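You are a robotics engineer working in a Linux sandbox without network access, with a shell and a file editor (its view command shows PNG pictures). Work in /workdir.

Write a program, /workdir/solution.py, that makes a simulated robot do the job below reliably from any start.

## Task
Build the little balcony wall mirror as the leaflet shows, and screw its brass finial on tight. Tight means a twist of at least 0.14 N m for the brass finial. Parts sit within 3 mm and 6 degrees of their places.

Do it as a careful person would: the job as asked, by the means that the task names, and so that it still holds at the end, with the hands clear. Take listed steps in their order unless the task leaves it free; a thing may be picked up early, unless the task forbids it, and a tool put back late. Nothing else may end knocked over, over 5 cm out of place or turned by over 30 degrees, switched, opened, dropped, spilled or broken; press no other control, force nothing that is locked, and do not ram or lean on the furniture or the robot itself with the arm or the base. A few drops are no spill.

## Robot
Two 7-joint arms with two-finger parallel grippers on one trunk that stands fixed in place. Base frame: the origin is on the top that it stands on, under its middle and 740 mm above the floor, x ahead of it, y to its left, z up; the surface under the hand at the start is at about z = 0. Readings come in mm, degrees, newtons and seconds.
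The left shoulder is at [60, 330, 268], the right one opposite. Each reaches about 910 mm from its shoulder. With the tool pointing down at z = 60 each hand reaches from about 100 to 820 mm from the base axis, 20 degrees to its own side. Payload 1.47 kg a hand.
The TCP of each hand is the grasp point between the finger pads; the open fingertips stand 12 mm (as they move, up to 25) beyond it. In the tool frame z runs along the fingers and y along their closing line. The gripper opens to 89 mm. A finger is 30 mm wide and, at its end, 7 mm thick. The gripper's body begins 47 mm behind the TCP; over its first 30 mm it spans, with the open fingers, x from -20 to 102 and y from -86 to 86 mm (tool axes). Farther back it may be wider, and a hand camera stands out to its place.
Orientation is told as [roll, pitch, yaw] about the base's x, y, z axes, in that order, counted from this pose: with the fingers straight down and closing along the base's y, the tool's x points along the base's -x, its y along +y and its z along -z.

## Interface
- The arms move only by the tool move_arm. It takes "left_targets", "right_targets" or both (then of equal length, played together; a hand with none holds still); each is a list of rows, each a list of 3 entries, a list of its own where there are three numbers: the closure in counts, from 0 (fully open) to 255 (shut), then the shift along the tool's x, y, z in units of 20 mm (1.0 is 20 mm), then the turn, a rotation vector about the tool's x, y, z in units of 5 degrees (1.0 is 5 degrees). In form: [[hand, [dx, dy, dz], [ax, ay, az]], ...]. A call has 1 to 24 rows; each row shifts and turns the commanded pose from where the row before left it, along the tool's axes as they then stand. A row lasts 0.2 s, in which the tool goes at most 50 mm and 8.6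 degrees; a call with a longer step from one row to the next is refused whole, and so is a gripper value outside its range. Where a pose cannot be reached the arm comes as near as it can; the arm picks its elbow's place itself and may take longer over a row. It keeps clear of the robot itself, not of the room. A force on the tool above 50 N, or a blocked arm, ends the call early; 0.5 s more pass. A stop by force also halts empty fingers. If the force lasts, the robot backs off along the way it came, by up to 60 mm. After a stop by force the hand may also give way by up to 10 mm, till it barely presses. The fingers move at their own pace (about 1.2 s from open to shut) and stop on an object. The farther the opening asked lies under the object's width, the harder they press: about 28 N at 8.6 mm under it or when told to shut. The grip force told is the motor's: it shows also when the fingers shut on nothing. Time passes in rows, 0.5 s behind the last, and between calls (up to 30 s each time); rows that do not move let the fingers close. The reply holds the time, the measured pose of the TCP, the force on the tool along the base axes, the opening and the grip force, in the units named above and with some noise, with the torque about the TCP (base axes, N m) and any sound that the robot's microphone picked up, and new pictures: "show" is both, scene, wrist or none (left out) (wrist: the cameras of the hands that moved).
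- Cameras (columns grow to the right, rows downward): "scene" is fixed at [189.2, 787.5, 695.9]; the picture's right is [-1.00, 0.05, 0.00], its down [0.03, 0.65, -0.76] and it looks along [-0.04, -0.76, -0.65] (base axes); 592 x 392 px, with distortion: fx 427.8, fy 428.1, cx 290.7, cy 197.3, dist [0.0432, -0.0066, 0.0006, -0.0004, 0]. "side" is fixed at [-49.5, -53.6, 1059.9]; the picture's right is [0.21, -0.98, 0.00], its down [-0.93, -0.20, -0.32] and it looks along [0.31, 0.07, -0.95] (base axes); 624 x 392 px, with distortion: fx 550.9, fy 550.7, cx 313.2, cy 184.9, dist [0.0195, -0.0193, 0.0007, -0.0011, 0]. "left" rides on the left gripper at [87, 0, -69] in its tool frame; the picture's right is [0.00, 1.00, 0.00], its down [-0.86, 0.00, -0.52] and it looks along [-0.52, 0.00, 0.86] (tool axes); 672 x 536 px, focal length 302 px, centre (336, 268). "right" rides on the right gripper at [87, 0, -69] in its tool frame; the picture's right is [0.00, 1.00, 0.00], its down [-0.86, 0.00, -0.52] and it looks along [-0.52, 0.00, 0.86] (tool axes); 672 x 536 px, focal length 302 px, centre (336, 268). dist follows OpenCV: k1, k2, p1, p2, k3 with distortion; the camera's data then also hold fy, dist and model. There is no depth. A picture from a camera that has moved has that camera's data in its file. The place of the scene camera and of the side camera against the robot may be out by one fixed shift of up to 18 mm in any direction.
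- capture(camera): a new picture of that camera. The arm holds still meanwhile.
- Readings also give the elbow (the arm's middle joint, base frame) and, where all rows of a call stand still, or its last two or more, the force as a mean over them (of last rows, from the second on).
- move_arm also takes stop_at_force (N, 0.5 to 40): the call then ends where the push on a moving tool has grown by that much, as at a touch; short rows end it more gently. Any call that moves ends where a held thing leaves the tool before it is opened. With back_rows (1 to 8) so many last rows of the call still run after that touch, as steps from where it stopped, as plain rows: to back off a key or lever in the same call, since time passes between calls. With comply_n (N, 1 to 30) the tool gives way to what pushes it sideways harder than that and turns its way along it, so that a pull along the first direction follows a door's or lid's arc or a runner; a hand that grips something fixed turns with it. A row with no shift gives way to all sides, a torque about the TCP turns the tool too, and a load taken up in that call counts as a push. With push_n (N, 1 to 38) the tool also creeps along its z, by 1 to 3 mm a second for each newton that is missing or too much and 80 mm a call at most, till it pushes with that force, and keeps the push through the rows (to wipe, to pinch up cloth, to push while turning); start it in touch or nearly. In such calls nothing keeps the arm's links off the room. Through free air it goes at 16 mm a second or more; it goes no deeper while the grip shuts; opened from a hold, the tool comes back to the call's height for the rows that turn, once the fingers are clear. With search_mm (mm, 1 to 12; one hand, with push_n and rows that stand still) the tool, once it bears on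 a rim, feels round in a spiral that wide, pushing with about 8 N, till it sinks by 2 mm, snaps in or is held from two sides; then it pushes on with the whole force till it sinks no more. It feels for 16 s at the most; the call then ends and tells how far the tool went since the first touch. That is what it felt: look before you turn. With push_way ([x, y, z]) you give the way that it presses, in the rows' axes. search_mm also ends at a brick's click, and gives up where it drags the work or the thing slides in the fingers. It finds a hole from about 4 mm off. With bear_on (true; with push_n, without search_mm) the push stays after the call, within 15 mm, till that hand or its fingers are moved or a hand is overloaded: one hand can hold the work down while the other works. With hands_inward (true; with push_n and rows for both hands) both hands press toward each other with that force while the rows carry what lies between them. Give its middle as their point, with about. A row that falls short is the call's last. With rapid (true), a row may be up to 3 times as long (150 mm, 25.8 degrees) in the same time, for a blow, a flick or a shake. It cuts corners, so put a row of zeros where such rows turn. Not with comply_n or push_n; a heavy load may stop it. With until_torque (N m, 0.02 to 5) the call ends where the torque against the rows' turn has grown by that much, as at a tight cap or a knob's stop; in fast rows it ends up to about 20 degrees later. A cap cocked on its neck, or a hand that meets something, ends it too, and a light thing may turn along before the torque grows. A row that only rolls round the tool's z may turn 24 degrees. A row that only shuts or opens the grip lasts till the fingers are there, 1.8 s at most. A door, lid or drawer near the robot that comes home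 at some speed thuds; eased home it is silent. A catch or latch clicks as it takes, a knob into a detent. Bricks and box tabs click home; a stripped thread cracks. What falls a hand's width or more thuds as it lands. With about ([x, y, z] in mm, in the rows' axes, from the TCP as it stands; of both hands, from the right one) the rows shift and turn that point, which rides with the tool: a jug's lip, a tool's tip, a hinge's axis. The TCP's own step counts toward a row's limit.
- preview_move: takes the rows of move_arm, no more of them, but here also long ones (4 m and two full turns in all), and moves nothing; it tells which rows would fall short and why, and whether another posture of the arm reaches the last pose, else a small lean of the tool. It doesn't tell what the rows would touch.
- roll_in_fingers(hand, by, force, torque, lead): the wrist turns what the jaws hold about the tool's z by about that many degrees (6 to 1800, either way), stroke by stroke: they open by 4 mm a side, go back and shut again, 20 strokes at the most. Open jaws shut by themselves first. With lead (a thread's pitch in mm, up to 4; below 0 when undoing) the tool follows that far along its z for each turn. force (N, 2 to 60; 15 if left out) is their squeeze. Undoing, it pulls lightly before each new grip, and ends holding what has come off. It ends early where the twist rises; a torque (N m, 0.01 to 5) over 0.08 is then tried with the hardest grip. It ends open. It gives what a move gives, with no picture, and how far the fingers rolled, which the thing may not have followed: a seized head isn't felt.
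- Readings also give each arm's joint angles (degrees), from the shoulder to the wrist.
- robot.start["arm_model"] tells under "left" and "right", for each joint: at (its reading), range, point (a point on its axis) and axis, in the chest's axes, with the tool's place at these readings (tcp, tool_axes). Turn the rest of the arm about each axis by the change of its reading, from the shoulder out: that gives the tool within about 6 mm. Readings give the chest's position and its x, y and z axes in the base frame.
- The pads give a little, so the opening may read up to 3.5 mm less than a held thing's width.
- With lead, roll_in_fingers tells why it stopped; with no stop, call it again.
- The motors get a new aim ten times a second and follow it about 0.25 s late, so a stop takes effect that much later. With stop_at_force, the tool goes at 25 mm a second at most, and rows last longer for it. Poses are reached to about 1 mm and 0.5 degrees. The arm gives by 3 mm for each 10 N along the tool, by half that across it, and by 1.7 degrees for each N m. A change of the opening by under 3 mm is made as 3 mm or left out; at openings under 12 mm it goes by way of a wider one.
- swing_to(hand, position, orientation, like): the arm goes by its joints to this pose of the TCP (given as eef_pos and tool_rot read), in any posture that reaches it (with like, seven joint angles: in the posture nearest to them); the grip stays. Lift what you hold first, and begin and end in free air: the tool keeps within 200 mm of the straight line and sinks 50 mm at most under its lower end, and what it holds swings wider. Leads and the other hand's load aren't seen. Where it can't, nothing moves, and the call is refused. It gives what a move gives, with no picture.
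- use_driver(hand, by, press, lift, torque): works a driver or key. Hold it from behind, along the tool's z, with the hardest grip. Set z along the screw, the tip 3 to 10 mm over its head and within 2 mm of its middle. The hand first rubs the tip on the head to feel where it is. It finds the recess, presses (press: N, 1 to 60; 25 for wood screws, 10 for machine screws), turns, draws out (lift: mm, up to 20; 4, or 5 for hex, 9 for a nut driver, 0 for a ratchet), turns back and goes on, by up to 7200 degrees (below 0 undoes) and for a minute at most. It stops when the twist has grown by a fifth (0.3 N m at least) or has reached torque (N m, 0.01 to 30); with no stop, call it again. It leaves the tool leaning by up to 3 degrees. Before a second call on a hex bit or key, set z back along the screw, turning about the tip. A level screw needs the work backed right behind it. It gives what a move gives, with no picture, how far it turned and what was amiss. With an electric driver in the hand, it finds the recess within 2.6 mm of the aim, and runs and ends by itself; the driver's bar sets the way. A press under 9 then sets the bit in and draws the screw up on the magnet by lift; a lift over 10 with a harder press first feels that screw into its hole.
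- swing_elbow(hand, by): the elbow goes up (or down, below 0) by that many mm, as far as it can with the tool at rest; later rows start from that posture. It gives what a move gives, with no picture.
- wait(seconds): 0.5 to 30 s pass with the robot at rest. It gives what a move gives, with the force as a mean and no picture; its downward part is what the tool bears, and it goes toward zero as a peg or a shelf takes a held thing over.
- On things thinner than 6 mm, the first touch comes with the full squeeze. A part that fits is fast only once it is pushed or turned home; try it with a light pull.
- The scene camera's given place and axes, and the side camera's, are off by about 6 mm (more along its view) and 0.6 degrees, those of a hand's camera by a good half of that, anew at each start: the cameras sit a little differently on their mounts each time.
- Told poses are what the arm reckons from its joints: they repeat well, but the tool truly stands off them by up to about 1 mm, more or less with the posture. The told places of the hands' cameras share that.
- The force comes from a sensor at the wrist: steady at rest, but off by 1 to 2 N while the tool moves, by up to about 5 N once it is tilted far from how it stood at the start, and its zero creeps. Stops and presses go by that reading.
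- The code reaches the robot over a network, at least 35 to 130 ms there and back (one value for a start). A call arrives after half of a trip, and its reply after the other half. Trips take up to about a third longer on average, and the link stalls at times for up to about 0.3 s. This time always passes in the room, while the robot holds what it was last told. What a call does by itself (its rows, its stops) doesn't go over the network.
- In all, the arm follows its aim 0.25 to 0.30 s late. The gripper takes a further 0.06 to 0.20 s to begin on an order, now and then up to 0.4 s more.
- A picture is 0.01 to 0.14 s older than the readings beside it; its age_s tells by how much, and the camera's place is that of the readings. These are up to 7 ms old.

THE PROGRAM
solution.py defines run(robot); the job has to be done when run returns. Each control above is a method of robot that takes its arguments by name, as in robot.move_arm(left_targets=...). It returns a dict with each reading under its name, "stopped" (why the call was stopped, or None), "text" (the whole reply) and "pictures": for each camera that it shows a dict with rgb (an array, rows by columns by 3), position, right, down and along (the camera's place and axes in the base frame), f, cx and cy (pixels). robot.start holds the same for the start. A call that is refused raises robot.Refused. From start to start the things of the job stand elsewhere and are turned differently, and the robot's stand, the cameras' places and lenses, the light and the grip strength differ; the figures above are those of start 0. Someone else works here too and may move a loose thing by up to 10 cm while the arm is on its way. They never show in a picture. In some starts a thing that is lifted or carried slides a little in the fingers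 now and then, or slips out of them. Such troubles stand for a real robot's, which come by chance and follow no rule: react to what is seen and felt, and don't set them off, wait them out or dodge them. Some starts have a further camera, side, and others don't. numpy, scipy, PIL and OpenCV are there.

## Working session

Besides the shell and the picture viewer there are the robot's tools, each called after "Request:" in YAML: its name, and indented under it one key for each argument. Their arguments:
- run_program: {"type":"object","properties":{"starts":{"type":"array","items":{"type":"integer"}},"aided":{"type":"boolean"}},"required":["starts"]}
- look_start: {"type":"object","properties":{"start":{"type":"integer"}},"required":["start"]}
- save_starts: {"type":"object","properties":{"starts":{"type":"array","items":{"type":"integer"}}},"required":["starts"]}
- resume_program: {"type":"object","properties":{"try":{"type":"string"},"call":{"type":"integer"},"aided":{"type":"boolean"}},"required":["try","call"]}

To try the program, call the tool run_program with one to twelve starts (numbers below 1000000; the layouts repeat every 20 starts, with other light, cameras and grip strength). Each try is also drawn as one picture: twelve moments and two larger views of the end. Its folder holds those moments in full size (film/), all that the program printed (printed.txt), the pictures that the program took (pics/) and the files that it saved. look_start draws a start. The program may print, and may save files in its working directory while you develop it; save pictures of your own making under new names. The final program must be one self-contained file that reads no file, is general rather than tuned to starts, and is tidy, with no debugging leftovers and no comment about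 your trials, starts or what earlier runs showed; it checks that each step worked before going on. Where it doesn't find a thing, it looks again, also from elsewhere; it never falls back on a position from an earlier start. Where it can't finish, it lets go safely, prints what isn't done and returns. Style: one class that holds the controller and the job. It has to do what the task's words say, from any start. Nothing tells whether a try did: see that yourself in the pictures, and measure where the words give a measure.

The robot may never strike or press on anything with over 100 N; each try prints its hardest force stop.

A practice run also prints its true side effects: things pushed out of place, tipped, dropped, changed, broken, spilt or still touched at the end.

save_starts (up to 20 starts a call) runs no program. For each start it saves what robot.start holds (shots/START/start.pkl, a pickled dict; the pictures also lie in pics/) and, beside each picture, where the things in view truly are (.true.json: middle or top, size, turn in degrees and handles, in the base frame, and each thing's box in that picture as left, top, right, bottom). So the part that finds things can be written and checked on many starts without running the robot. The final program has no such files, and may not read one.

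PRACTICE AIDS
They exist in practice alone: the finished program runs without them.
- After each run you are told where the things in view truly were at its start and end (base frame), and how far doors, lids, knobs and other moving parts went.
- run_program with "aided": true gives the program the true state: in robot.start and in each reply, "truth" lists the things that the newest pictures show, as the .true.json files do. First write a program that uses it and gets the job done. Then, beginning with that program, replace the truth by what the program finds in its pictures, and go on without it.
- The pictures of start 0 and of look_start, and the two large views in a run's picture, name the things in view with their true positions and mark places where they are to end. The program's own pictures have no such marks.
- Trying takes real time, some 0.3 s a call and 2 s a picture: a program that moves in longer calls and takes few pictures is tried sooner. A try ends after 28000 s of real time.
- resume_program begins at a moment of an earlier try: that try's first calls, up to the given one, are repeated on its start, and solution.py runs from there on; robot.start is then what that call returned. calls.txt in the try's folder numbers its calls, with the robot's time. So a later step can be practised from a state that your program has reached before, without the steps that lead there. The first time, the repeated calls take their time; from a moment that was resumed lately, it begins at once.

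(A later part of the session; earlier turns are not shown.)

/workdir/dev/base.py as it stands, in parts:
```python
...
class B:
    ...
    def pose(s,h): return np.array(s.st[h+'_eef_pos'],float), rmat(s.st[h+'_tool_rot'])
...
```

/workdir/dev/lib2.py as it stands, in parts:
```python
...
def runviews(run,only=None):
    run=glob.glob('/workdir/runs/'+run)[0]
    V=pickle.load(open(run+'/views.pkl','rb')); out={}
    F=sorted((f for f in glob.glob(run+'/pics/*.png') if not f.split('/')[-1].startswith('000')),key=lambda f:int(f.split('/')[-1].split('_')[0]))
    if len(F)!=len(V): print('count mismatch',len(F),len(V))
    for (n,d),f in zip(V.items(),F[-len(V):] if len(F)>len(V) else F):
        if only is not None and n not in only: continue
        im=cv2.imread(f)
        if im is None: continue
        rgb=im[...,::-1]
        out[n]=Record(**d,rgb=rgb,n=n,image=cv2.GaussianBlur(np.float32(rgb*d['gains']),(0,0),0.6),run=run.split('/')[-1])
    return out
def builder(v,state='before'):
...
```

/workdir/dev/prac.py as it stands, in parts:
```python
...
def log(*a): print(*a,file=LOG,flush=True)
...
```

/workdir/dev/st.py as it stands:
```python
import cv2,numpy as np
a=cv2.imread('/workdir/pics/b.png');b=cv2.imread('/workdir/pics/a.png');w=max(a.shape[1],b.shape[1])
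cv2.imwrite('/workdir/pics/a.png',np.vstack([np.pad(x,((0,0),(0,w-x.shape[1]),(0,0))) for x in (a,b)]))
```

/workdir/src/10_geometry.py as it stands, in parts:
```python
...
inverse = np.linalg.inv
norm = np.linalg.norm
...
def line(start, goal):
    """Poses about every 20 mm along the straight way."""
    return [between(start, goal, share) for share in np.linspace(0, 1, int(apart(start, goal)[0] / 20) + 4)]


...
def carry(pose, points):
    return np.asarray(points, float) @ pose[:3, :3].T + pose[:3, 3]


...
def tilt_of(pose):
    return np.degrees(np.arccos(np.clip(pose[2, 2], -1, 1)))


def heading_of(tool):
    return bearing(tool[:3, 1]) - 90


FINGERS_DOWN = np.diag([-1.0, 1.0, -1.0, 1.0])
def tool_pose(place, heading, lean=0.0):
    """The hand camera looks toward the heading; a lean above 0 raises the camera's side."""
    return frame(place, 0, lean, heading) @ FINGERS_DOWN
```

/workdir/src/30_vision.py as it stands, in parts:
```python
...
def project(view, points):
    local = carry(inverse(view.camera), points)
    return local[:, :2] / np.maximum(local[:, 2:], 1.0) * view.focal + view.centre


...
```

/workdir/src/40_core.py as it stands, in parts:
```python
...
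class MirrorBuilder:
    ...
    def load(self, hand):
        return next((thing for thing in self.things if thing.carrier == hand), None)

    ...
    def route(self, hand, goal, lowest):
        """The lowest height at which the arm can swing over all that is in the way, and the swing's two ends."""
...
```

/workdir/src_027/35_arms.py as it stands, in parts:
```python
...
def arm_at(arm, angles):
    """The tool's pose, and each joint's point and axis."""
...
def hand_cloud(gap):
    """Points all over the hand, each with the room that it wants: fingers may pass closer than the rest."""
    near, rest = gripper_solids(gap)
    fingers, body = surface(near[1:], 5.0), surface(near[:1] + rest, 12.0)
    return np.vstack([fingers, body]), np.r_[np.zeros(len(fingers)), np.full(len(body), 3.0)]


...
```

View /workdir/runs/032_start14/film.png

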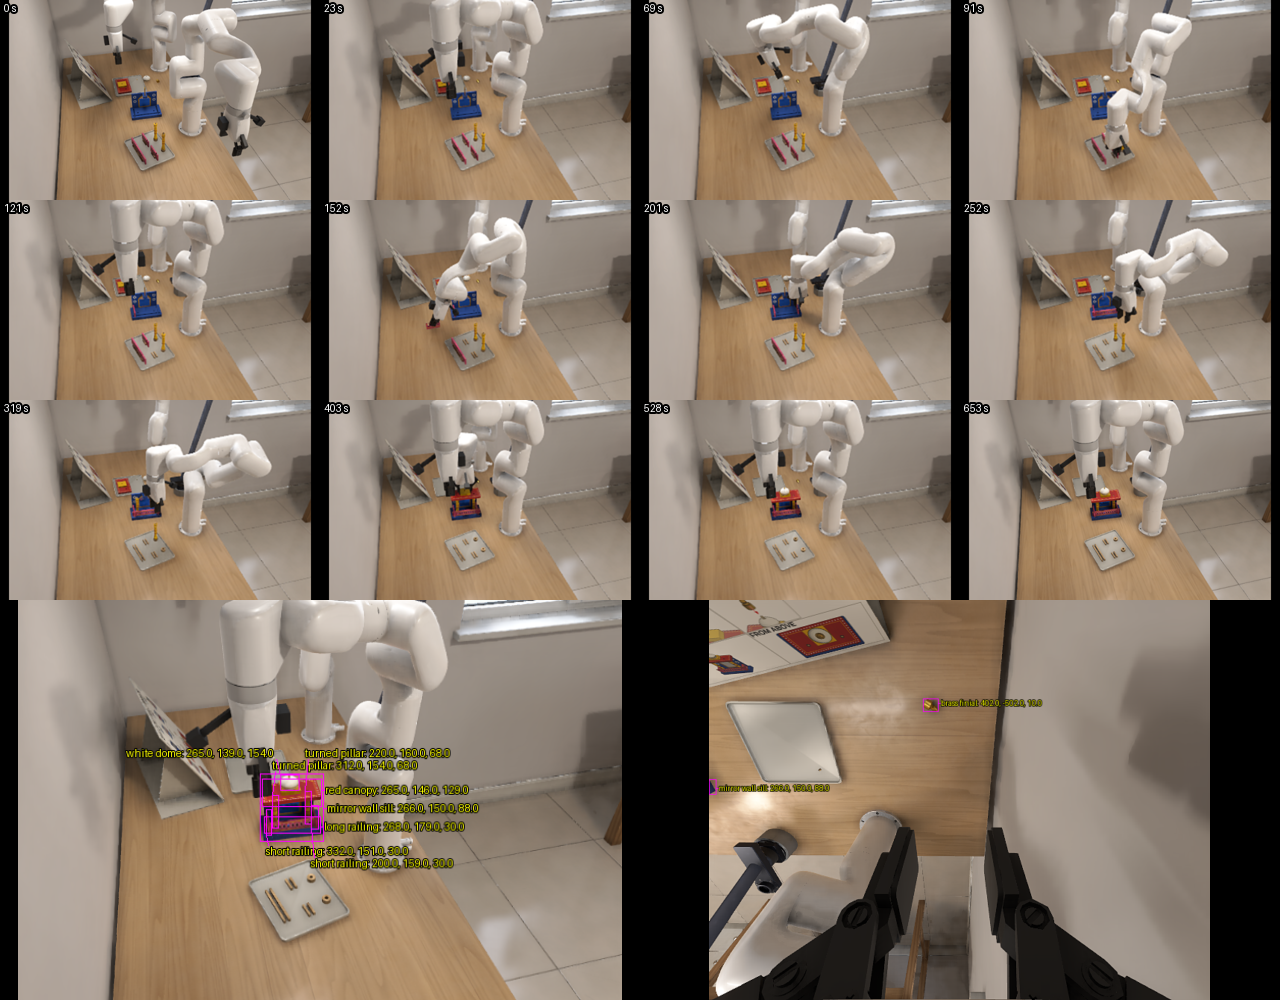

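```bash
cd /workdir; python3 - <<'E'
exec(open('/workdir/dev/lib2.py').read())
V=runviews('032_start12',[387]); v=V[387]; b=builder(v,'after')
h='right'; arm=b.arms[h]
goal=tool_pose((400,-560,480),180); b.aim=goal
H,f,l=b.route(h,goal,0)
print(H,f.pose[:3,3],f.joints,l.pose[:3,3],l.joints)
for a in np.linspace(f.joints,l.joints,12):
    t,p,_=arm_at(arm,a); c=carry(t,hand_cloud(28)[0]); print(t[:3,3],'hd %.0f tilt %.0f'%(heading_of(t),tilt_of(t@FINGERS_DOWN)),'ymin %.0f'%c[:,1].min(),p[5])
E
grep -n "REFUSED" runs/032_start*/log.txt | wc -l; python3 - <<'E'
exec(open('/workdir/dev/lib2.py').read())
for s in (12,14,18,3):
    st=pickle.load(open('/workdir/shots/%d/start.pkl'%s,'rb'))
    print(s,st['chest position'],st['arm_model']['right']['point'][0],[k for k in st['pictures']])
E
```

```text
137 [ 369.7 -524.   137. ] [ -28.66  -21.77   12.87  169.27 -115.79   38.81  150.34] [ 400. -560.  480.] [-34.1   -5.77  -0.    81.06   0.   104.71 -34.07]
[ 369.69 -524.    136.99] hd -240 tilt 62 ymin -560 [ 242.93 -381.02  310.69]
[ 394.41 -567.29  192.16] hd -246 tilt 67 ymin -602 [ 274.56 -394.76  342.33]
[ 403.   -605.84  242.84] hd -253 tilt 69 ymin -639 [ 301.93 -409.53  376.74]
[ 399.65 -636.76  286.11] hd -259 tilt 69 ymin -668 [ 324.73 -424.96  413.44]
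[ 389.38 -658.13  320.73] hd -262 tilt 65 ymin -689 [ 342.74 -440.64  451.91]
[ 377.25 -669.05  347.15] hd -261 tilt 59 ymin -701 [ 355.84 -456.1   491.65]
[ 367.58 -669.64  367.31] hd -253 tilt 52 ymin -702 [ 364.02 -470.85  532.11]
[ 363.31 -660.81  384.2 ] hd -240 tilt 42 ymin -707 [ 367.35 -484.41  572.76]
[ 365.69 -643.95  401.21] hd -225 tilt 32 ymin -698 [ 366.01 -496.28  613.07]
[ 374.16 -620.61  421.51] hd -211 tilt 21 ymin -672 [ 360.27 -506.01  652.52]
[ 386.65 -592.24  447.43] hd -196 tilt 11 ymin -652 [ 350.48 -513.15  690.6 ]
[ 400. -560.  480.] hd -180 tilt 0 ymin -625 [ 337.06 -517.36  726.81]
20
12 [-0.2, 0.1, 268.2] [60.0, -330.0, 0.0] ['scene', 'right', 'left', 'side']
14 [-0.1, 0.1, 267.9] [60.0, -330.0, 0.0] ['scene', 'right', 'left', 'side']
18 [-0.1, 0.1, 268.1] [60.0, -330.0, 0.0] ['scene', 'right', 'left', 'side']
3 [0.0, -0.1, 268.1] [60.0, -330.0, 0.0] ['scene', 'right', 'left', 'side']
```

```bash
cd /workdir; cat > dev/t50.py <<'E'
exec(open('/workdir/dev/lib2.py').read())
ims=[]
for s in range(20):
    runs=sorted(glob.glob('/workdir/runs/032_start%d'%s)+glob.glob('/workdir/runs/029_start%d'%s)) or [r for r in sorted(glob.glob('/workdir/runs/0[12]*_start%d'%s)) if glob.glob(r+'/views.pkl') and len(glob.glob(r+'/pics/*.png'))>12]
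    if not runs: print('none',s); continue
    run=runs[-1].split('/')[-1]
    ns=list(pickle.load(open(runs[-1]+'/views.pkl','rb')))[:16]
    V=runviews(run,ns)
    X,Y=np.meshgrid(np.arange(900,-200,-5.),np.arange(950,-950,-5.),indexing='ij')
    P=np.c_[X.ravel(),Y.ravel(),0*X.ravel()]
    best=np.zeros(len(P)); out=np.zeros((len(P),3))
    for v in V.values():
        loc=carry(inverse(v.camera),P); px=project(v,P)
        ok=(loc[:,2]>50)&(px[:,0]>1)&(px[:,0]<670)&(px[:,1]>1)&(px[:,1]<500)&~((px[:,1]>300)&(abs(px[:,0]-336)<250))
        q=v.camera[2,3]/norm(loc,axis=1)**3*ok
        use=q>best; best[use]=q[use]; out[use]=v.image[px[use,1].astype(int),px[use,0].astype(int)]
    im=np.ascontiguousarray(out.reshape(*X.shape,3).clip(0,255).astype(np.uint8)[...,::-1])
    for y in (-700,-600,600,700): cv2.line(im,(int((950-y)/5),0),(int((950-y)/5),220),(0,255,0),1)
    cv2.line(im,(0,40),(380,40),(0,255,0),1)
    cv2.putText(im,str(s),(3,15),0,0.5,(0,255,255),1); ims.append(im)
while len(ims)%4: ims.append(0*ims[0])
cv2.imwrite('/workdir/pics/a.png',np.vstack([np.hstack(ims[i:i+4]) for i in range(0,len(ims),4)]))
E
python3 dev/t50.py
```

```text
none 19
```

View /workdir/pics/a.png

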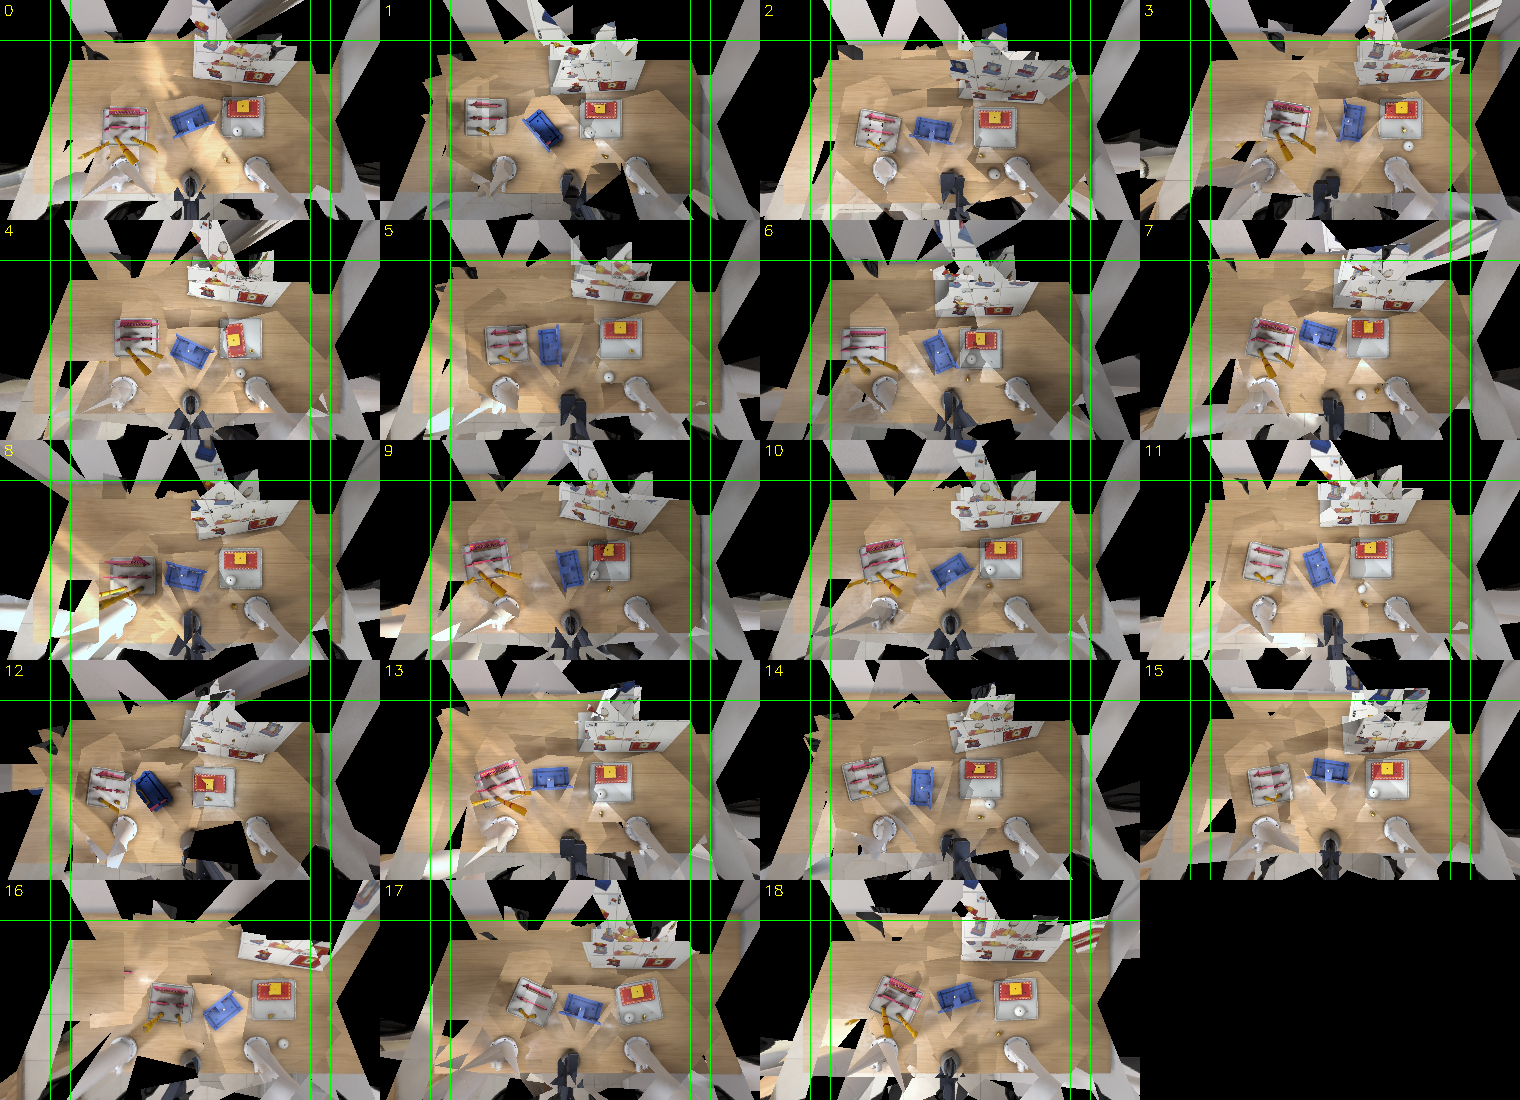

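```bash
cd /workdir; for s in 2 13 8 1 15 17; do echo "-- $s"; sed -n '/STEP 7/,$p' runs/032_start$s/log.txt | grep "roll_in\|TORQUE\|SETBACK\|push_n" | sed 's/head pan, tilt: [^]]*]//; s/np.float64//' | cut -c1-330 | tail -7; done; python3 - <<'E'
import glob,re
for f in sorted(glob.glob('/workdir/runs/029*/log.txt')+glob.glob('/workdir/runs/032*/log.txt')):
    out=[];c=0;k=''
    for l in open(f):
        if l.startswith('PRESS'): c+=1; k=l.split()[1][:3]
        elif l.startswith(('==== STEP','SETBACK','plan')) and c: out.append('%s%d%s'%(k,c,'!' if l[0]=='S' else '')); c=0
    print(f.split('/')[3],' '.join(out), c)
E
```

```text
-- 2
   #414 t579 roll_in_fingers {'by': (1759.2615712256363), 'lead': 1.0, 'torque': 0.05} -> [247.3  93.8 197.9] F [-0.2  0.   0.3] gap 30.9 | None |  fingers rolled: 1180.0 strokes: 7
TORQUE 0.02 z 196.3 grip 27.6 -281:-0.01 10:0.02 10:0.01 10:0.02 10:0.02 10:0.01 10:0.02 10:0.02 10:0.02 10:0.01 10:0.01 10:0.02 10:0.02 10:0.02 10:0.02 10:0.02 10:0.01 10:0.01 10:0.02 10:0.02 10:0.02
TORQUE 0.03 z 195.5 grip 27.5 -200:0.01 10:0.03 10:0.02 10:0.02 10:0.02 10:0.01 10:0.02 10:0.02 10:0.02 10:0.02 10:0.01 10:0.02 10:0.01 10:0.02 10:0.02 10:0.02 10:0.02 10:0.03 10:0.01 10:0.03 10:0.00
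TORQUE 0.03 z 195.1 grip 28.2 -200:0.00 10:0.03 10:0.02 10:0.01 10:0.02 10:0.02 10:0.02 10:0.01 10:0.03 10:0.02 10:0.02 10:0.02 10:0.02 10:0.02 10:0.02 10:0.02 10:0.03 10:0.03 10:0.02 10:0.02 10:0.02
TORQUE 0.03 z 195.6 grip 28.2 -200:0.00 10:0.02 10:0.02 10:0.01 10:0.02 10:0.02 10:0.02 10:0.01 10:0.02 10:0.03 10:0.02 10:0.02 10:0.03 10:0.02 10:0.02 10:0.02 10:0.02 10:0.01 10:0.02 10:0.02 10:0.01
TORQUE 0.03 z 194.5 grip 28.2 -200:-0.01 10:0.02 10:0.02 10:0.02 10:-0.01 10:0.02 10:0.03 10:0.02 10:0.01 10:0.01 10:0.02 10:0.02 10:0.02 10:0.03 10:0.01 10:0.02 10:0.02 10:0.02 10:0.02 10:0.02 10:0.03
TORQUE 0.23 z 193.7 grip 28.3 -200:0.00 10:0.08 3:0.08 3:0.06 3:0.05 10:0.09 3:0.08 3:0.08 3:0.12 3:0.13 3:0.12 3:0.16 3:0.20 3:0.25
-- 13
   #784 t1000 roll_in_fingers {'by': (1800.0), 'lead': 1.0, 'torque': 0.05} -> [304.7 101.2 194.5] F [ 0.2 -0.2 -0.6] gap 30.7 | None |  fingers rolled: 1160.0 strokes: 7
TORQUE 0.03 z 194.0 grip 28.4 -260:0.00 10:0.02 10:0.02 10:0.03 10:0.02 10:0.02 10:0.02 10:0.02 10:0.02 10:0.02 10:0.02 10:0.02 10:0.01 10:0.02 10:0.01 10:0.02 10:0.02 10:0.03 10:0.02 10:0.03 10:0.02
TORQUE 0.03 z 192.6 grip 27.8 -200:0.00 10:0.02 10:0.02 10:0.02 10:0.01 10:0.02 10:0.03 10:0.03 10:0.01 10:0.02 10:0.02 10:0.01 10:0.02 10:-0.02 10:0.02 10:0.02 10:0.02 10:0.03 10:0.01 10:0.00 10:0.01
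TORQUE 0.03 z 191.2 grip 28.1 -200:0.01 10:0.03 10:0.01 10:0.03 10:0.02 10:0.03 10:0.02 10:0.01 10:0.02 10:0.02 10:0.02 10:0.02 10:0.02 10:0.02 10:0.02 10:0.03 10:0.02 10:0.02 10:0.02 10:0.03 10:0.03
TORQUE 0.15 z 190.9 grip 28.0 -200:0.01 10:0.04 10:0.03 10:0.02 10:0.04 10:0.04 10:0.05 10:0.05 10:0.06 10:0.07 3:0.06 10:0.07 3:0.08 3:0.07 3:0.06 10:0.09 3:0.10 3:0.13 3:0.09 3:0.09 3:0.09 3:0.09 3:0.10 3:0.10 3:0.09 3:0.10 3:0.10 3:0.13 3:0.14 3:0.12 3:0.11 3:0.11 3:0.13 3:0.11 3:0.12 3:0.13 3:0.13 3:0.14 3:0.16 3:0.16 3:0.13
TORQUE 0.13 z 191.0 grip 28.1 -200:0.01 10:0.09 3:0.12 3:0.10 3:0.10 3:0.09 3:0.10 3:0.08 3:0.09 3:0.10 3:0.10 3:0.11 3:0.13 3:0.11 3:0.10 3:0.10 3:0.11 3:0.09 3:0.10 3:0.10 3:0.11 3:0.11 3:0.12 3:0.15 3:0.10 3:0.09 3:0.10 3:0.09 3:0.09 3:0.09 3:0.09 3:0.09 3:0.10 3:0.11 3:0.09 3:0.10 3:0.09 3:0.11 3:0.10 3:0.10 3:0.11 3:0.12 3:
TORQUE 0.21 z 190.9 grip 27.7 -200:0.00 10:0.04 10:0.05 10:0.05 10:0.08 3:0.10 3:0.12 3:0.15 3:0.13 3:0.12 3:0.12 3:0.13 3:0.13 3:0.13 3:0.13 3:-0.05 10:0.16 3:0.15 3:0.17 3:0.14 3:0.14 3:0.13 3:0.12 3:0.13 3:0.12 3:0.11 3:0.06 3:0.16 3:0.19 3:0.18 3:0.25
-- 8
   #545 t933 roll_in_fingers {'by': (1771.0870037232942), 'lead': 1.0, 'torque': 0.05} -> [215.7  29.5 196.6] F [-0.5  0.4  0.1] gap 29.6 | None | fingers rolled: 1200.0 strokes: 7
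TORQUE 0.04 z 195.6 grip 27.9 -301:0.01 10:0.03 10:0.04 10:0.04 10:0.03 10:0.03 10:0.04 10:0.03 10:0.04 10:0.03 10:0.04 10:0.05 10:0.04 10:0.04 10:0.03 10:0.03 10:0.05 10:0.03 10:0.04 10:0.03 10:0.04
TORQUE 0.02 z 193.9 grip 27.3 -200:0.00 10:0.00 10:0.01 10:0.03 10:0.04 10:0.03 10:0.02 10:0.02 10:0.03 10:0.03 10:0.02 10:0.03 10:0.03 10:0.03 10:0.03 10:0.04 10:0.03 10:0.02 10:0.03 10:0.01 10:0.02
TORQUE 0.03 z 193.2 grip 28.2 -200:0.01 10:0.03 10:0.02 10:0.02 10:0.03 10:0.04 10:0.03 10:0.03 10:0.02 10:0.02 10:0.04 10:0.03 10:0.04 10:0.01 10:0.02 10:0.04 10:0.02 10:0.03 10:0.04 10:0.04 10:0.02
TORQUE 0.02 z 191.9 grip 28.0 -200:0.00 10:0.03 10:0.02 10:0.02 10:0.03 10:0.03 10:0.03 10:0.02 10:0.03 10:0.03 10:0.03 10:0.03 10:0.03 10:0.03 10:0.03 10:0.02 10:0.03 10:0.02 10:0.02 10:0.04 10:0.04
TORQUE 0.11 z 190.7 grip 27.8 -200:0.01 10:0.02 10:0.04 10:0.02 10:0.03 10:0.02 10:0.01 10:0.03 10:0.02 10:0.03 10:-0.01 10:0.03 10:0.02 10:0.03 10:0.03 10:0.03 10:0.03 10:0.06 10:0.08 3:0.06 10:0.13 3:0.11 3:0.13 3:0.11
TORQUE 0.19 z 190.7 grip 27.7 -202:0.01 10:0.13 3:0.10 3:0.12 3:0.07 10:0.09 3:0.11 3:0.15 3:0.14 3:0.14 3:0.18 3:0.17 3:0.19 3:0.19 3:0.18 3:0.15 3:0.19 3:0.23
-- 1
   #639 t900 roll_in_fingers {'by': (1800.0), 'lead': 1.0, 'torque': 0.05} -> [251.4 130.4 198.1] F [-0.3 -0.1  0.1] gap 30.8 | None | fingers rolled: 1190.0 strokes: 7
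TORQUE 0.01 z 195.7 grip 24.3 -290:0.02 10:0.03 10:0.03 10:0.03 10:0.04 10:0.00 10:0.03 10:0.03 10:0.03 10:0.03 10:0.03 10:0.03 10:0.04 10:0.03 10:0.03 10:0.03 10:0.03 10:0.03 10:0.02 10:0.03 10:0.03
TORQUE 0.02 z 194.2 grip 24.5 -200:0.01 10:0.03 10:0.03 10:0.04 10:0.03 10:0.03 10:0.03 10:0.04 10:0.03 10:0.03 10:0.03 10:0.03 10:0.03 10:0.03 10:0.03 10:0.03 10:0.03 10:0.02 10:0.03 10:0.03 10:0.03
TORQUE 0.02 z 192.1 grip 24.8 -200:0.02 10:0.03 10:0.04 10:0.03 10:0.03 10:0.02 10:0.03 10:0.03 10:0.02 10:0.04 10:0.04 10:0.02 10:0.03 10:0.04 10:0.04 10:0.04 10:0.03 10:0.04 10:0.04 10:0.04 10:0.03
TORQUE 0.03 z 191.3 grip 24.8 -200:0.01 10:0.03 10:0.02 10:0.03 10:0.03 10:0.03 10:0.03 10:0.03 10:0.02 10:0.03 10:0.04 10:0.03 10:0.04 10:0.04 10:0.03 10:0.03 10:0.03 10:0.03 10:0.03 10:0.03 10:0.02
TORQUE 0.13 z 190.8 grip 24.3 -200:0.02 10:0.06 10:0.06 10:0.08 3:0.07 3:0.06 10:0.04 10:0.05 10:0.05 10:0.05 10:0.06 10:0.06 10:0.05 10:0.06 10:0.07 3:0.06 10:0.06 10:0.06 10:0.06 10:0.07 3:0.09 3:0.08 3:0.11 3:0.12 3:0.14 3:0.14 3:0.14 3:0.13 3:0.13 3:0.12 3:0.14
TORQUE 0.20 z 190.7 grip 24.4 -202:0.01 10:0.06 10:0.12 3:0.15 3:0.17 3:0.19 3:0.18 3:0.20 3:0.24
-- 15
   #444 t686 roll_in_fingers {'by': (1800.0), 'lead': 1.0, 'torque': 0.05} -> [341.4   6.9 197.1] F [-0.1 -0.5  0.4] gap 30.8 | None | fingers rolled: 1110.0 strokes: 7
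TORQUE 0.04 z 196.4 grip 27.7 -210:0.00 10:0.02 10:0.02 10:0.03 10:0.03 10:0.02 10:0.01 10:0.02 10:0.02 10:0.02 10:0.01 10:0.02 10:0.02 10:0.01 10:0.02 10:0.01 10:0.02 10:0.02 10:0.03 10:0.02 10:0.02
TORQUE 0.03 z 195.6 grip 28.3 -200:-0.01 10:0.02 10:0.01 10:0.02 10:0.02 10:0.02 10:0.03 10:0.03 10:0.02 10:0.02 10:0.03 10:0.02 10:0.02 10:0.01 10:0.02 10:0.01 10:0.02 10:0.03 10:0.02 10:0.02 10:0.02
TORQUE 0.03 z 194.4 grip 28.2 -200:0.01 10:0.02 10:0.02 10:0.01 10:0.02 10:0.02 10:0.01 10:0.01 10:0.01 10:0.02 10:0.02 10:0.02 10:0.02 10:0.03 10:0.01 10:0.02 10:0.01 10:0.02 10:0.02 10:0.02 10:0.02
TORQUE 0.03 z 193.8 grip 27.8 -200:0.00 10:0.02 10:0.02 10:0.02 10:0.03 10:0.02 10:0.02 10:0.02 10:0.03 10:0.02 10:0.02 10:0.02 10:0.03 10:0.01 10:0.02 10:0.03 10:0.02 10:0.02 10:0.01 10:0.01 10:0.03
TORQUE 0.03 z 193.5 grip 28.1 -200:0.01 10:0.02 10:0.03 10:0.02 10:0.03 10:0.02 10:0.02 10:0.02 10:0.02 10:0.03 10:0.02 10:0.03 10:0.03 10:0.02 10:0.02 10:0.03 10:0.02 10:0.02 10:0.02 10:0.02 10:0.02
TORQUE 0.19 z 194.0 grip 27.7 -200:0.01 10:0.02 10:0.03 10:0.02 10:0.04 10:0.06 10:0.11 3:0.10 3:0.13 3:0.12 3:0.19 3:0.21
-- 17
   #607 t826 roll_in_fingers {'by': (1800.0), 'lead': 1.0, 'torque': 0.05} -> [253.9 -59.8 195.1] F [0.2 0.6 0. ] gap 31.5 | None | fingers rolled: 1150.0 strokes: 7
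TORQUE 0.02 z 193.8 grip 28.1 -251:-0.01 10:0.01 10:0.01 10:0.01 10:0.01 10:0.01 10:0.01 10:0.00 10:0.01 10:0.01 10:0.01 10:0.01 10:0.01 10:0.01 10:0.01 10:0.01 10:0.01 10:0.01 10:0.00 10:0.00 10:0.01
TORQUE 0.03 z 193.1 grip 27.9 -199:-0.01 10:0.00 10:0.01 10:0.01 10:0.00 10:0.00 10:0.01 10:0.01 10:0.01 10:0.00 10:0.01 10:0.00 10:0.00 10:0.01 10:0.01 10:0.01 10:0.01 10:0.01 10:0.01 10:0.02 10:0.01
TORQUE 0.02 z 192.1 grip 27.9 -200:-0.01 10:0.00 10:0.00 10:0.01 10:0.00 10:0.00 10:0.01 10:0.01 10:0.00 10:0.01 10:0.01 10:0.01 10:0.00 10:0.00 10:-0.01 10:0.01 10:0.00 10:0.00 10:0.01 10:0.01 10:0.00
TORQUE 0.03 z 191.2 grip 27.7 -200:-0.01 10:0.01 10:0.01 10:0.01 10:0.01 10:0.01 10:0.00 10:0.01 10:0.00 10:0.01 10:0.01 10:0.01 10:0.00 10:0.01 10:0.01 10:0.00 10:0.01 10:0.01 10:0.01 10:0.01 10:0.01
TORQUE 0.03 z 190.5 grip 27.5 -200:-0.02 10:0.01 10:0.01 10:0.00 10:0.00 10:0.01 10:0.01 10:0.00 10:0.00 10:0.01 10:0.01 10:0.00 10:0.00 10:0.01 10:0.01 10:0.01 10:0.01 10:0.00 10:0.01 10:0.00 10:0.01
TORQUE 0.20 z 190.5 grip 27.9 -200:-0.01 10:0.08 3:0.07 3:0.06 3:0.06 3:0.07 3:0.08 3:0.11 3:0.10 3:0.10 3:0.13 3:0.12 3:0.12 3:0.17 3:0.12 3:0.13 3:0.14 3:0.15 3:0.16 3:0.19 3:0.18
029_start1 sho3 sho2! sho3 lon15 pil1 pil1 can1 dom3 fin1 fin1 fin1 fin1 2
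029_start10 sho3 sho9 lon3 pil1 pil1 can1 dom1 fin1 fin1 2
029_start11 sho3 sho4 lon3 pil1 pil1 can1 dom3 fin1 fin1 2
029_start12 sho3 sho3 lon3 pil1 pil1 0
029_start16 sho1 sho4 sho3 lon3 pil1 pil1 can1 dom7 0
029_start2 sho5 sho8 lon4 pil1 pil1 can1 dom9 fin1 fin1 2
029_start3  0
029_start4 sho2! sho3 sho3 lon11 pil1 pil1 can2 dom2 2
029_start5 sho4! sho3 sho1 sho3 lon3 pil1 pil1 can2 dom1 2
029_start6 sho4 sho3 lon3 pil1 pil1 can1 dom3 fin1 2
029_start8 sho1 sho4 sho1 sho1 sho1 sho1 1
029_start9 sho2! sho2! sho1 sho3 sho3 lon3 pil1 pil1 can1 dom3 fin1 fin1 2
032_start1 sho3 sho5 lon8 pil1 pil1 can50! can1 dom9 fin1 fin1 fin1 2
032_start12 sho3 sho3 lon3 pil1 pil1 can6 dom1 fin1 fin1 fin2! 0
032_start13 sho3 sho3 lon3 pil1 pil1 can1 dom3! dom84! dom1 dom20 fin1 fin1 2
032_start14 sho3 sho1 sho3 lon3 pil1! pil1 pil1 can6 dom3 fin1 0
032_start15 sho3 sho5 lon3 pil1 pil1 can1 dom1 fin1 fin1 2
032_start16 sho1 sho3 sho3 lon6 pil2 pil1! pil1! pil1 pil1 pil1 pil1 pil1 pil1 pil1 pil1 pil1 pil1 pil1 pil1 pil1 pil1 pil1 pil1 pil1 pil1 pil1 0
032_start17 sho4 sho5 lon10 pil1 pil1 can2 dom65 fin1 fin1 2
032_start18 sho3 sho4 lon3 pil1 pil1 can1 dom40 fin1 fin1 fin1 0
032_start2 sho4 sho3 lon3 pil1 pil1 can1 dom2 fin1 fin1 2
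032_start3 sho4 sho3 lon5 pil1 pil1! pil1! pil1 pil1 pil1 1
032_start7 sho3 sho3 lon5 pil2! pil1 pil1 can2 dom3! dom112! dom1 dom123! dom1 0
032_start8 sho1 sho3 sho1 sho3 lon4 pil1 pil1 can1 dom3 fin1 fin1 2
```

```bash
cd /workdir; for s in 17 18; do sed -n '/STEP 6/,/STEP 7/p' runs/032_start$s/log.txt | grep -v review | awk '/^PRESS/{printf "%s(%s%s) ", $4,$6,$7; next}{print substr($0,1,150)}' | cut -c1-1500; echo; done; sed -n '/STEP 5/,/SETBACK/p' runs/032_start1/log.txt | grep -v review | awk '/^PRESS/{printf "%s ", $4; next}{print substr($0,1,150)}'; diff <(grep -A22 "def check_hold" src_027/65_pick.py) <(grep -A22 "def check_hold" runs/029_start2/solution.py | head -23) | head -30
```

```text
==== STEP 6 dome t351
#308 hold dome m0.68 s1.00 m0.69 s1.00  [0.3, 0.5, 0.4, -0.2, 0.6, 0.0] gap 50.4
#312 hold dome m0.63 s1.00 m0.62 s1.00  [-0.0, -0.1, -0.2, -0.1, -0.3, 0.0] gap 50.4
#312 sill True 0.66 [0.76, 0.44, 0.65, 0.94, -0.02, 0.19] z-0.31
#315 hold dome m0.63 s1.00 m0.65 s1.00  [-0.0, 0.1, 0.0, -0.0, -0.1, 0.0] gap 50.4
#315 sill True 0.68 [0.62, 0.64, 0.89, 0.51, -0.05, -0.15] z0.59
39.2([254.4,-58.6,) 39.0([254.2,-58.7,) 39.0([253.5,-58.6,) 39.1([253.4,-58.5,) 39.1([254.6,-59.0,) 38.9([253.6,-58.0,) 39.0([253.6,-58.8,) 38.8([254.0,-58.5,) 38.2([252.5,-58.2,) 38.9([255.1,-58.2,) 38.8([254.8,-59.8,) 38.7([253.0,-58.2,) 39.0([253.0,-58.9,) 39.0([253.5,-57.9,) 38.8([253.4,-59.2,) 38.6([254.5,-59.2,) 38.8([254.7,-59.4,) 38.3([252.5,-58.0,) 38.0([252.1,-58.7,) 38.6([254.7,-58.9,) 37.8([252.4,-58.1,) 38.6([254.4,-58.6,) 38.7([253.4,-59.1,) 38.3([253.1,-57.4,) 37.9([252.7,-58.9,) 38.5([254.9,-58.8,) 38.7([254.1,-59.4,) 37.6([253.4,-57.7,) 37.7([253.4,-57.8,) 37.2([252.5,-57.3,) 37.3([252.7,-57.7,) 37.6([253.6,-58.4,) 37.0([252.7,-57.4,) 36.2([252.4,-57.5,) 37.2([253.4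,-58.1,) 36.6([252.4,-57.5,) 37.3([253.6,-57.7,) 36.7([253.2,-58.2,) 37.1([252.5,-57.3,) 30.0([251.3,-57.4,) 30.3([251.9,-57.8,) 30.2([251.5,-57.7,) 30.2([251.5,-57.7,) 30.2([251.5,-58.0,) 30.3([251.7,-57.9,) 29.9([251.5,-57.9,) 30.1([252.4,-58.4,) 29.7([251.5,-58.1,) 30.5([251.9,-57.5,) 29.7([252.7,-58.1,) 29.1([251.6,-57.9,) 29.0([251.5,-57.9,) 30.0([252.3,-56.9,) 28.7([251.4,-58.9,) 29.2([252.8,-58.1,) 28.4([252.8,-58.3,) 27.3([252.8,-58.5,) 28.0([252.7,-58.6,) 27.5([252.9,-58.5,) 26.6([252.7,-58.5,) 26.5([253.2,-59.3,) 26.3([253.2,-59.0,) 26.1([253.0,-58.9,) 25.7([253.1,-59.0,) 3.1([253.3,-59.1,) #511 hold dome m0.52 s0.89 m0.57 s0.87 wide0.62 [-0.5, -0.1, -0.3, -0.1, 0.3, 0.0] gap 49.7
#515 SEAT dome True m0.67 s0.87 [0.1, 0.7, 0.4, -0.3, -0.3, 0.0, -0.0]
STASH 7 call 515
==== STEP 7 finial t630

==== STEP 6 dome t312
#277 hold dome m0.57 s1.00 m0.56 s1.00 wide0.59 [-1.0, -0.5, -0.9, -0.3, 0.3, 0.0] gap 49.6
#281 hold dome m0.64 s1.00 m0.64 s1.00  [-0.0, -0.0, 0.1, 0.1, 0.2, -0.0] gap 49.6
#281 sill True 0.70 [-1.08, 0.18, 0.4, 0.6, 0.04, -0.3] z-0.32
#284 hold dome m0.65 s1.00 m0.65 s1.00  [0.0, -0.1, -0.2, 0.2, -0.4, -0.0] gap 49.6
#284 sill True 0.75 [-0.36, 0.6, 0.46, 0.54, 0.04, -0.03] z0.14
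39.0([314.3,-29.5,) 39.2([314.3,-29.7,) 38.3([312.2,-30.4,) 39.1([313.4,-30.1,) 39.3([314.1,-30.1,) 39.0([313.7,-29.4,) 39.2([314.0,-29.7,) 39.2([314.6,-30.2,) 38.2([312.4,-30.6,) 39.2([314.0,-28.9,) 39.2([314.8,-30.3,) 38.3([312.6,-30.2,) 38.2([312.2,-30.6,) 38.5([312.7,-30.0,) 38.7([313.1,-31.2,) 39.1([314.8,-30.0,) 39.3([314.7,-30.0,) 39.2([312.9,-29.3,) 38.1([312.4,-31.1,) 39.3([315.7,-30.0,) 37.8([312.1,-31.1,) 39.0([314.5,-29.3,) 39.3([314.2,-30.4,) 39.0([313.2,-29.1,) 38.5([313.1,-31.1,) 39.2([314.8,-28.5,) 39.0([314.5,-30.5,) 37.9([311.8,-30.3,) 38.3([312.3,-31.9,) 39.0([315.7,-29.1,) 39.0([315.1,-30.1,) 37.1([311.6,-30.6,) 37.6([312.0,-30.4,) 36.9([311.6,-30.6,) 37.9([312.1,-30.3,) 37.6([312.0,-30.8,) 37.5([311.7,-30.5,) 37.3([311.8,-31.0,) 38.8([313.6,-29.7,) 3.5([310.8,-31.1,) #406 hold dome m0.57 s0.88 m0.57 s0.86 wide0.61 [-0.1, 0.2, 0.5, -0.3, 0.4, 0.0] gap 49.1
#410 SEAT dome True m0.79 s0.86 [0.2, -0.1, 0.2, 0.0, -0.2, 0.0, 0.0]
STASH 7 call 410
==== STEP 7 finial t530

==== STEP 5 canopy t292
#253 hold canopy m0.98 s0.91 m0.98 s0.91  [-0.1, -0.6, -0.2, -0.0, -0.0, 0.2] gap 54.0
#258 hold canopy m0.84 s0.91 m0.84 s0.91  [0.1, -0.1, 0.0, -0.0, 0.1, 0.0] gap 54.0
#258 sill True 0.77 [-1.18, 0.32, -0.19, 0.2, 0.09, 0.02] z-0.24
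#261 hold canopy m0.87 s0.91 m0.88 s0.91  [-0.0, -0.0, 0.0, -0.0, -0.0, -0.0] gap 54.0
#261 sill True 0.80 [0.45, 0.96, 0.27, 0.65, -0.1, -0.17] z0.03
9.7 10.4 9.4 9.8 9.7 9.8 9.6 10.0 9.8 9.9 9.6 9.6 9.8 9.5 9.3 9.8 9.5 9.7 9.5 9.6 9.3 9.4 9.4 9.9 9.3 9.5 9.6 10.1 9.6 9.6 9.6 9.5 9.4 9.6 10.1 9.4 9.4 9.9 9.7 9.3 9.3 9.3 9.4 9.1 9.5 9.3 9.5 9.2 9.3 10.1 SETBACK #412 RuntimeError: the canopy does not go into its seat | add add insert feel_in
==== STEP 5 canopy t496
#417 hold canopy m0.71 s0.91 m0.88 s0.91  [0.5, -0.0, 3.7, -0.1, -1.7, 0.1] gap 54.0
#417 sill True 0.73 [0.86, -0.21, 0.5, -0.55, -0.03, 0.93] z0.53
#420 hold canopy m0.88 s0.91 m0.88 s0.91  [-0.0, 0.0, -0.0, -0.0, 0.0, 0.0] gap 54.0
#420 sill True 0.78 [-0.05, 0.38, 0.27, 0.46, 0.06, -0.04] z0.80
4.3 #425 hold canopy m0.90 s0.75 m0.90 s0.75  [-0.0, -0.0, 0.0, -0.0, 0.0, 0.0] gap 54.0
#429 SEAT canopy True m0.88 s0.81 [0.0, 0.1, -0.3, -0.1, -0.2, -0.1, 0.1]
STASH 6 call 429
==== STEP 6 dome t517
#471 hold dome m0.67 s1.00 m0.67 s1.00  [0.1, -0.9, 0.1, 0.5, 0.5, -0.2] gap 50.2
#475 hold dome m0.80 s1.00 m0.80 s1.00  [0.2, 0.2, -0.1, -0.2, -0.0, 0.1] gap 49.8
#475 sill True 0.81 [-0.6, -0.66, -0.62, -0.46, 0.14, -0.34] z-0.24
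#478 hold dome m0.74 s1.00 m0.75 s1.00  [-0.0, -0.0, 0.0, 0.0, 0.1, -0.0] gap 49.8
#478 sill True 0.80 [-0.15, 0.33, 0.25, -0.01, 0.15, 0.12] z0.01
38.7 39.0 38.2 38.4 38.2 28.0 27.4 26.3 4.3 #506 hold dome m0.69 s0.90 m0.72 s0.87  [-0.3, -0.0, -0.2, 0.1, -0.0, -0.0] gap 49.8
#510 SEAT dome True m0.81 s0.86 [-0.5, 0.3, -0.6, -0.4, -0.5, 0.0, -0.2]
STASH 7 call 510
==== STEP 7 finial t658
#537 hold finial m0.74 s1.00 m0.71 s1.00  [-0.4, 0.2, -0.1, -0.0, 0.4, -0.0] gap 20.9
#538 hold finial m0.73 s1.00 m0.70 s1.00  [-0.0, -0.0, -0.0, 0.0, -0.0, 0.0] gap 20.9
4.2 #565 hold finial m0.75 s1.00 m0.74 s1.00  [-0.5, 0.4, -0.1, 0.0, 0.3, 0.1] gap 20.1
#566 hold finial m0.77 s1.00 m0.76 s1.00  [-0.0, -0.0, -0.0, 0.0, 0.0, 0.0] gap 20.1
5.1 #593 hold finial m0.68 s1.00 m0.64 s1.00  [-0.3, 0.6, -0.0, -0.0, 0.0, 0.1] gap 19.8
#594 hold finial m0.69 s1.00 m0.64 s1.00  [-0.0, 0.0, 0.0, 0.0, 0.1, -0.0] gap 19.8
   REFUSED swing_to it found no way there; nothing moved
3.5 #622 hold finial m0.73 s1.00 m0.79 s1.00  [-0.0, -0.6, 0.1, -0.1, -0.1, 0.0] gap 20.5
#628 hold finial m0.67 s1.00 m0.63 s1.00  [-0.3, 0.0, -0.1, 0.0, -0.1, 0.0] gap 20.1
#628 sill True 0.91 [-0.2, 1.29, -0.52, 0.16, -0.06, -0.05] z-0.55
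#631 hold finial m0.68 s1.00 m0.61 s1.00  [-0.0, 0.0, -0.0, -0.0, -0.1, 0.0] gap 20.1
#631 sill True 0.95 [0.11, 0.22, 0.32, 0.16, 0.03, -0.07] z-0.23
8.1 6.0    #639 t900 roll_in_fingers {'by': np.float64(1800.0), 'lead': 1.0, 'torque': 0.05} -> [251.4 130.4 198.1] F [-0.3 -0.1  0.1] gap 30.8 | None | finge
TORQUE 0.01 z 195.7 grip 24.3 -290:0.02 10:0.03 10:0.03 10:0.03 10:0.04 10:0.00 10:0.03 10:0.03 10:0.03 10:0.03 10:0.03 10:0.03 10:0.04 10:0.03 10:0.0
TORQUE 0.02 z 194.2 grip 24.5 -200:0.01 10:0.03 10:0.03 10:0.04 10:0.03 10:0.03 10:0.03 10:0.04 10:0.03 10:0.03 10:0.03 10:0.03 10:0.03 10:0.03 10:0.0
TORQUE 0.02 z 192.1 grip 24.8 -200:0.02 10:0.03 10:0.04 10:0.03 10:0.03 10:0.02 10:0.03 10:0.03 10:0.02 10:0.04 10:0.04 10:0.02 10:0.03 10:0.04 10:0.0
TORQUE 0.03 z 191.3 grip 24.8 -200:0.01 10:0.03 10:0.02 10:0.03 10:0.03 10:0.03 10:0.03 10:0.03 10:0.02 10:0.03 10:0.04 10:0.03 10:0.04 10:0.04 10:0.0
TORQUE 0.13 z 190.8 grip 24.3 -200:0.02 10:0.06 10:0.06 10:0.08 3:0.07 3:0.06 10:0.04 10:0.05 10:0.05 10:0.05 10:0.06 10:0.06 10:0.05 10:0.06 10:0.07 
TORQUE 0.20 z 190.7 grip 24.4 -202:0.01 10:0.06 10:0.12 3:0.15 3:0.17 3:0.19 3:0.18 3:0.20 3:0.24
#797 SEAT finial True m0.68 s1.00 [0.4, 0.2, -0.3, 0.1, 1.8, -0.0, -0.5]
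18,23c18,23
<         """Takes the step's part and tells in which hand. What cannot go straight to its seat is first set aside."""
<         for _ in range(8):
<             thing = self.locate(step.hand, step.kind)
<             if step.kind in self.upset and not thing.close:
<                 next(self.inspect(step.hand, thing), None)
<                 thing = self.locate(step.hand, step.kind)
---
>         """Takes the step's part and tells in which hand. With one hold it gets two tries at its seat, or none."""
>         for _ in range(10):
>             for hand in filter(self.load, SIDES):
>                 self.load(hand).tries -= 1
>                 if self.load(hand).tries >= 0:
>                     return hand
```

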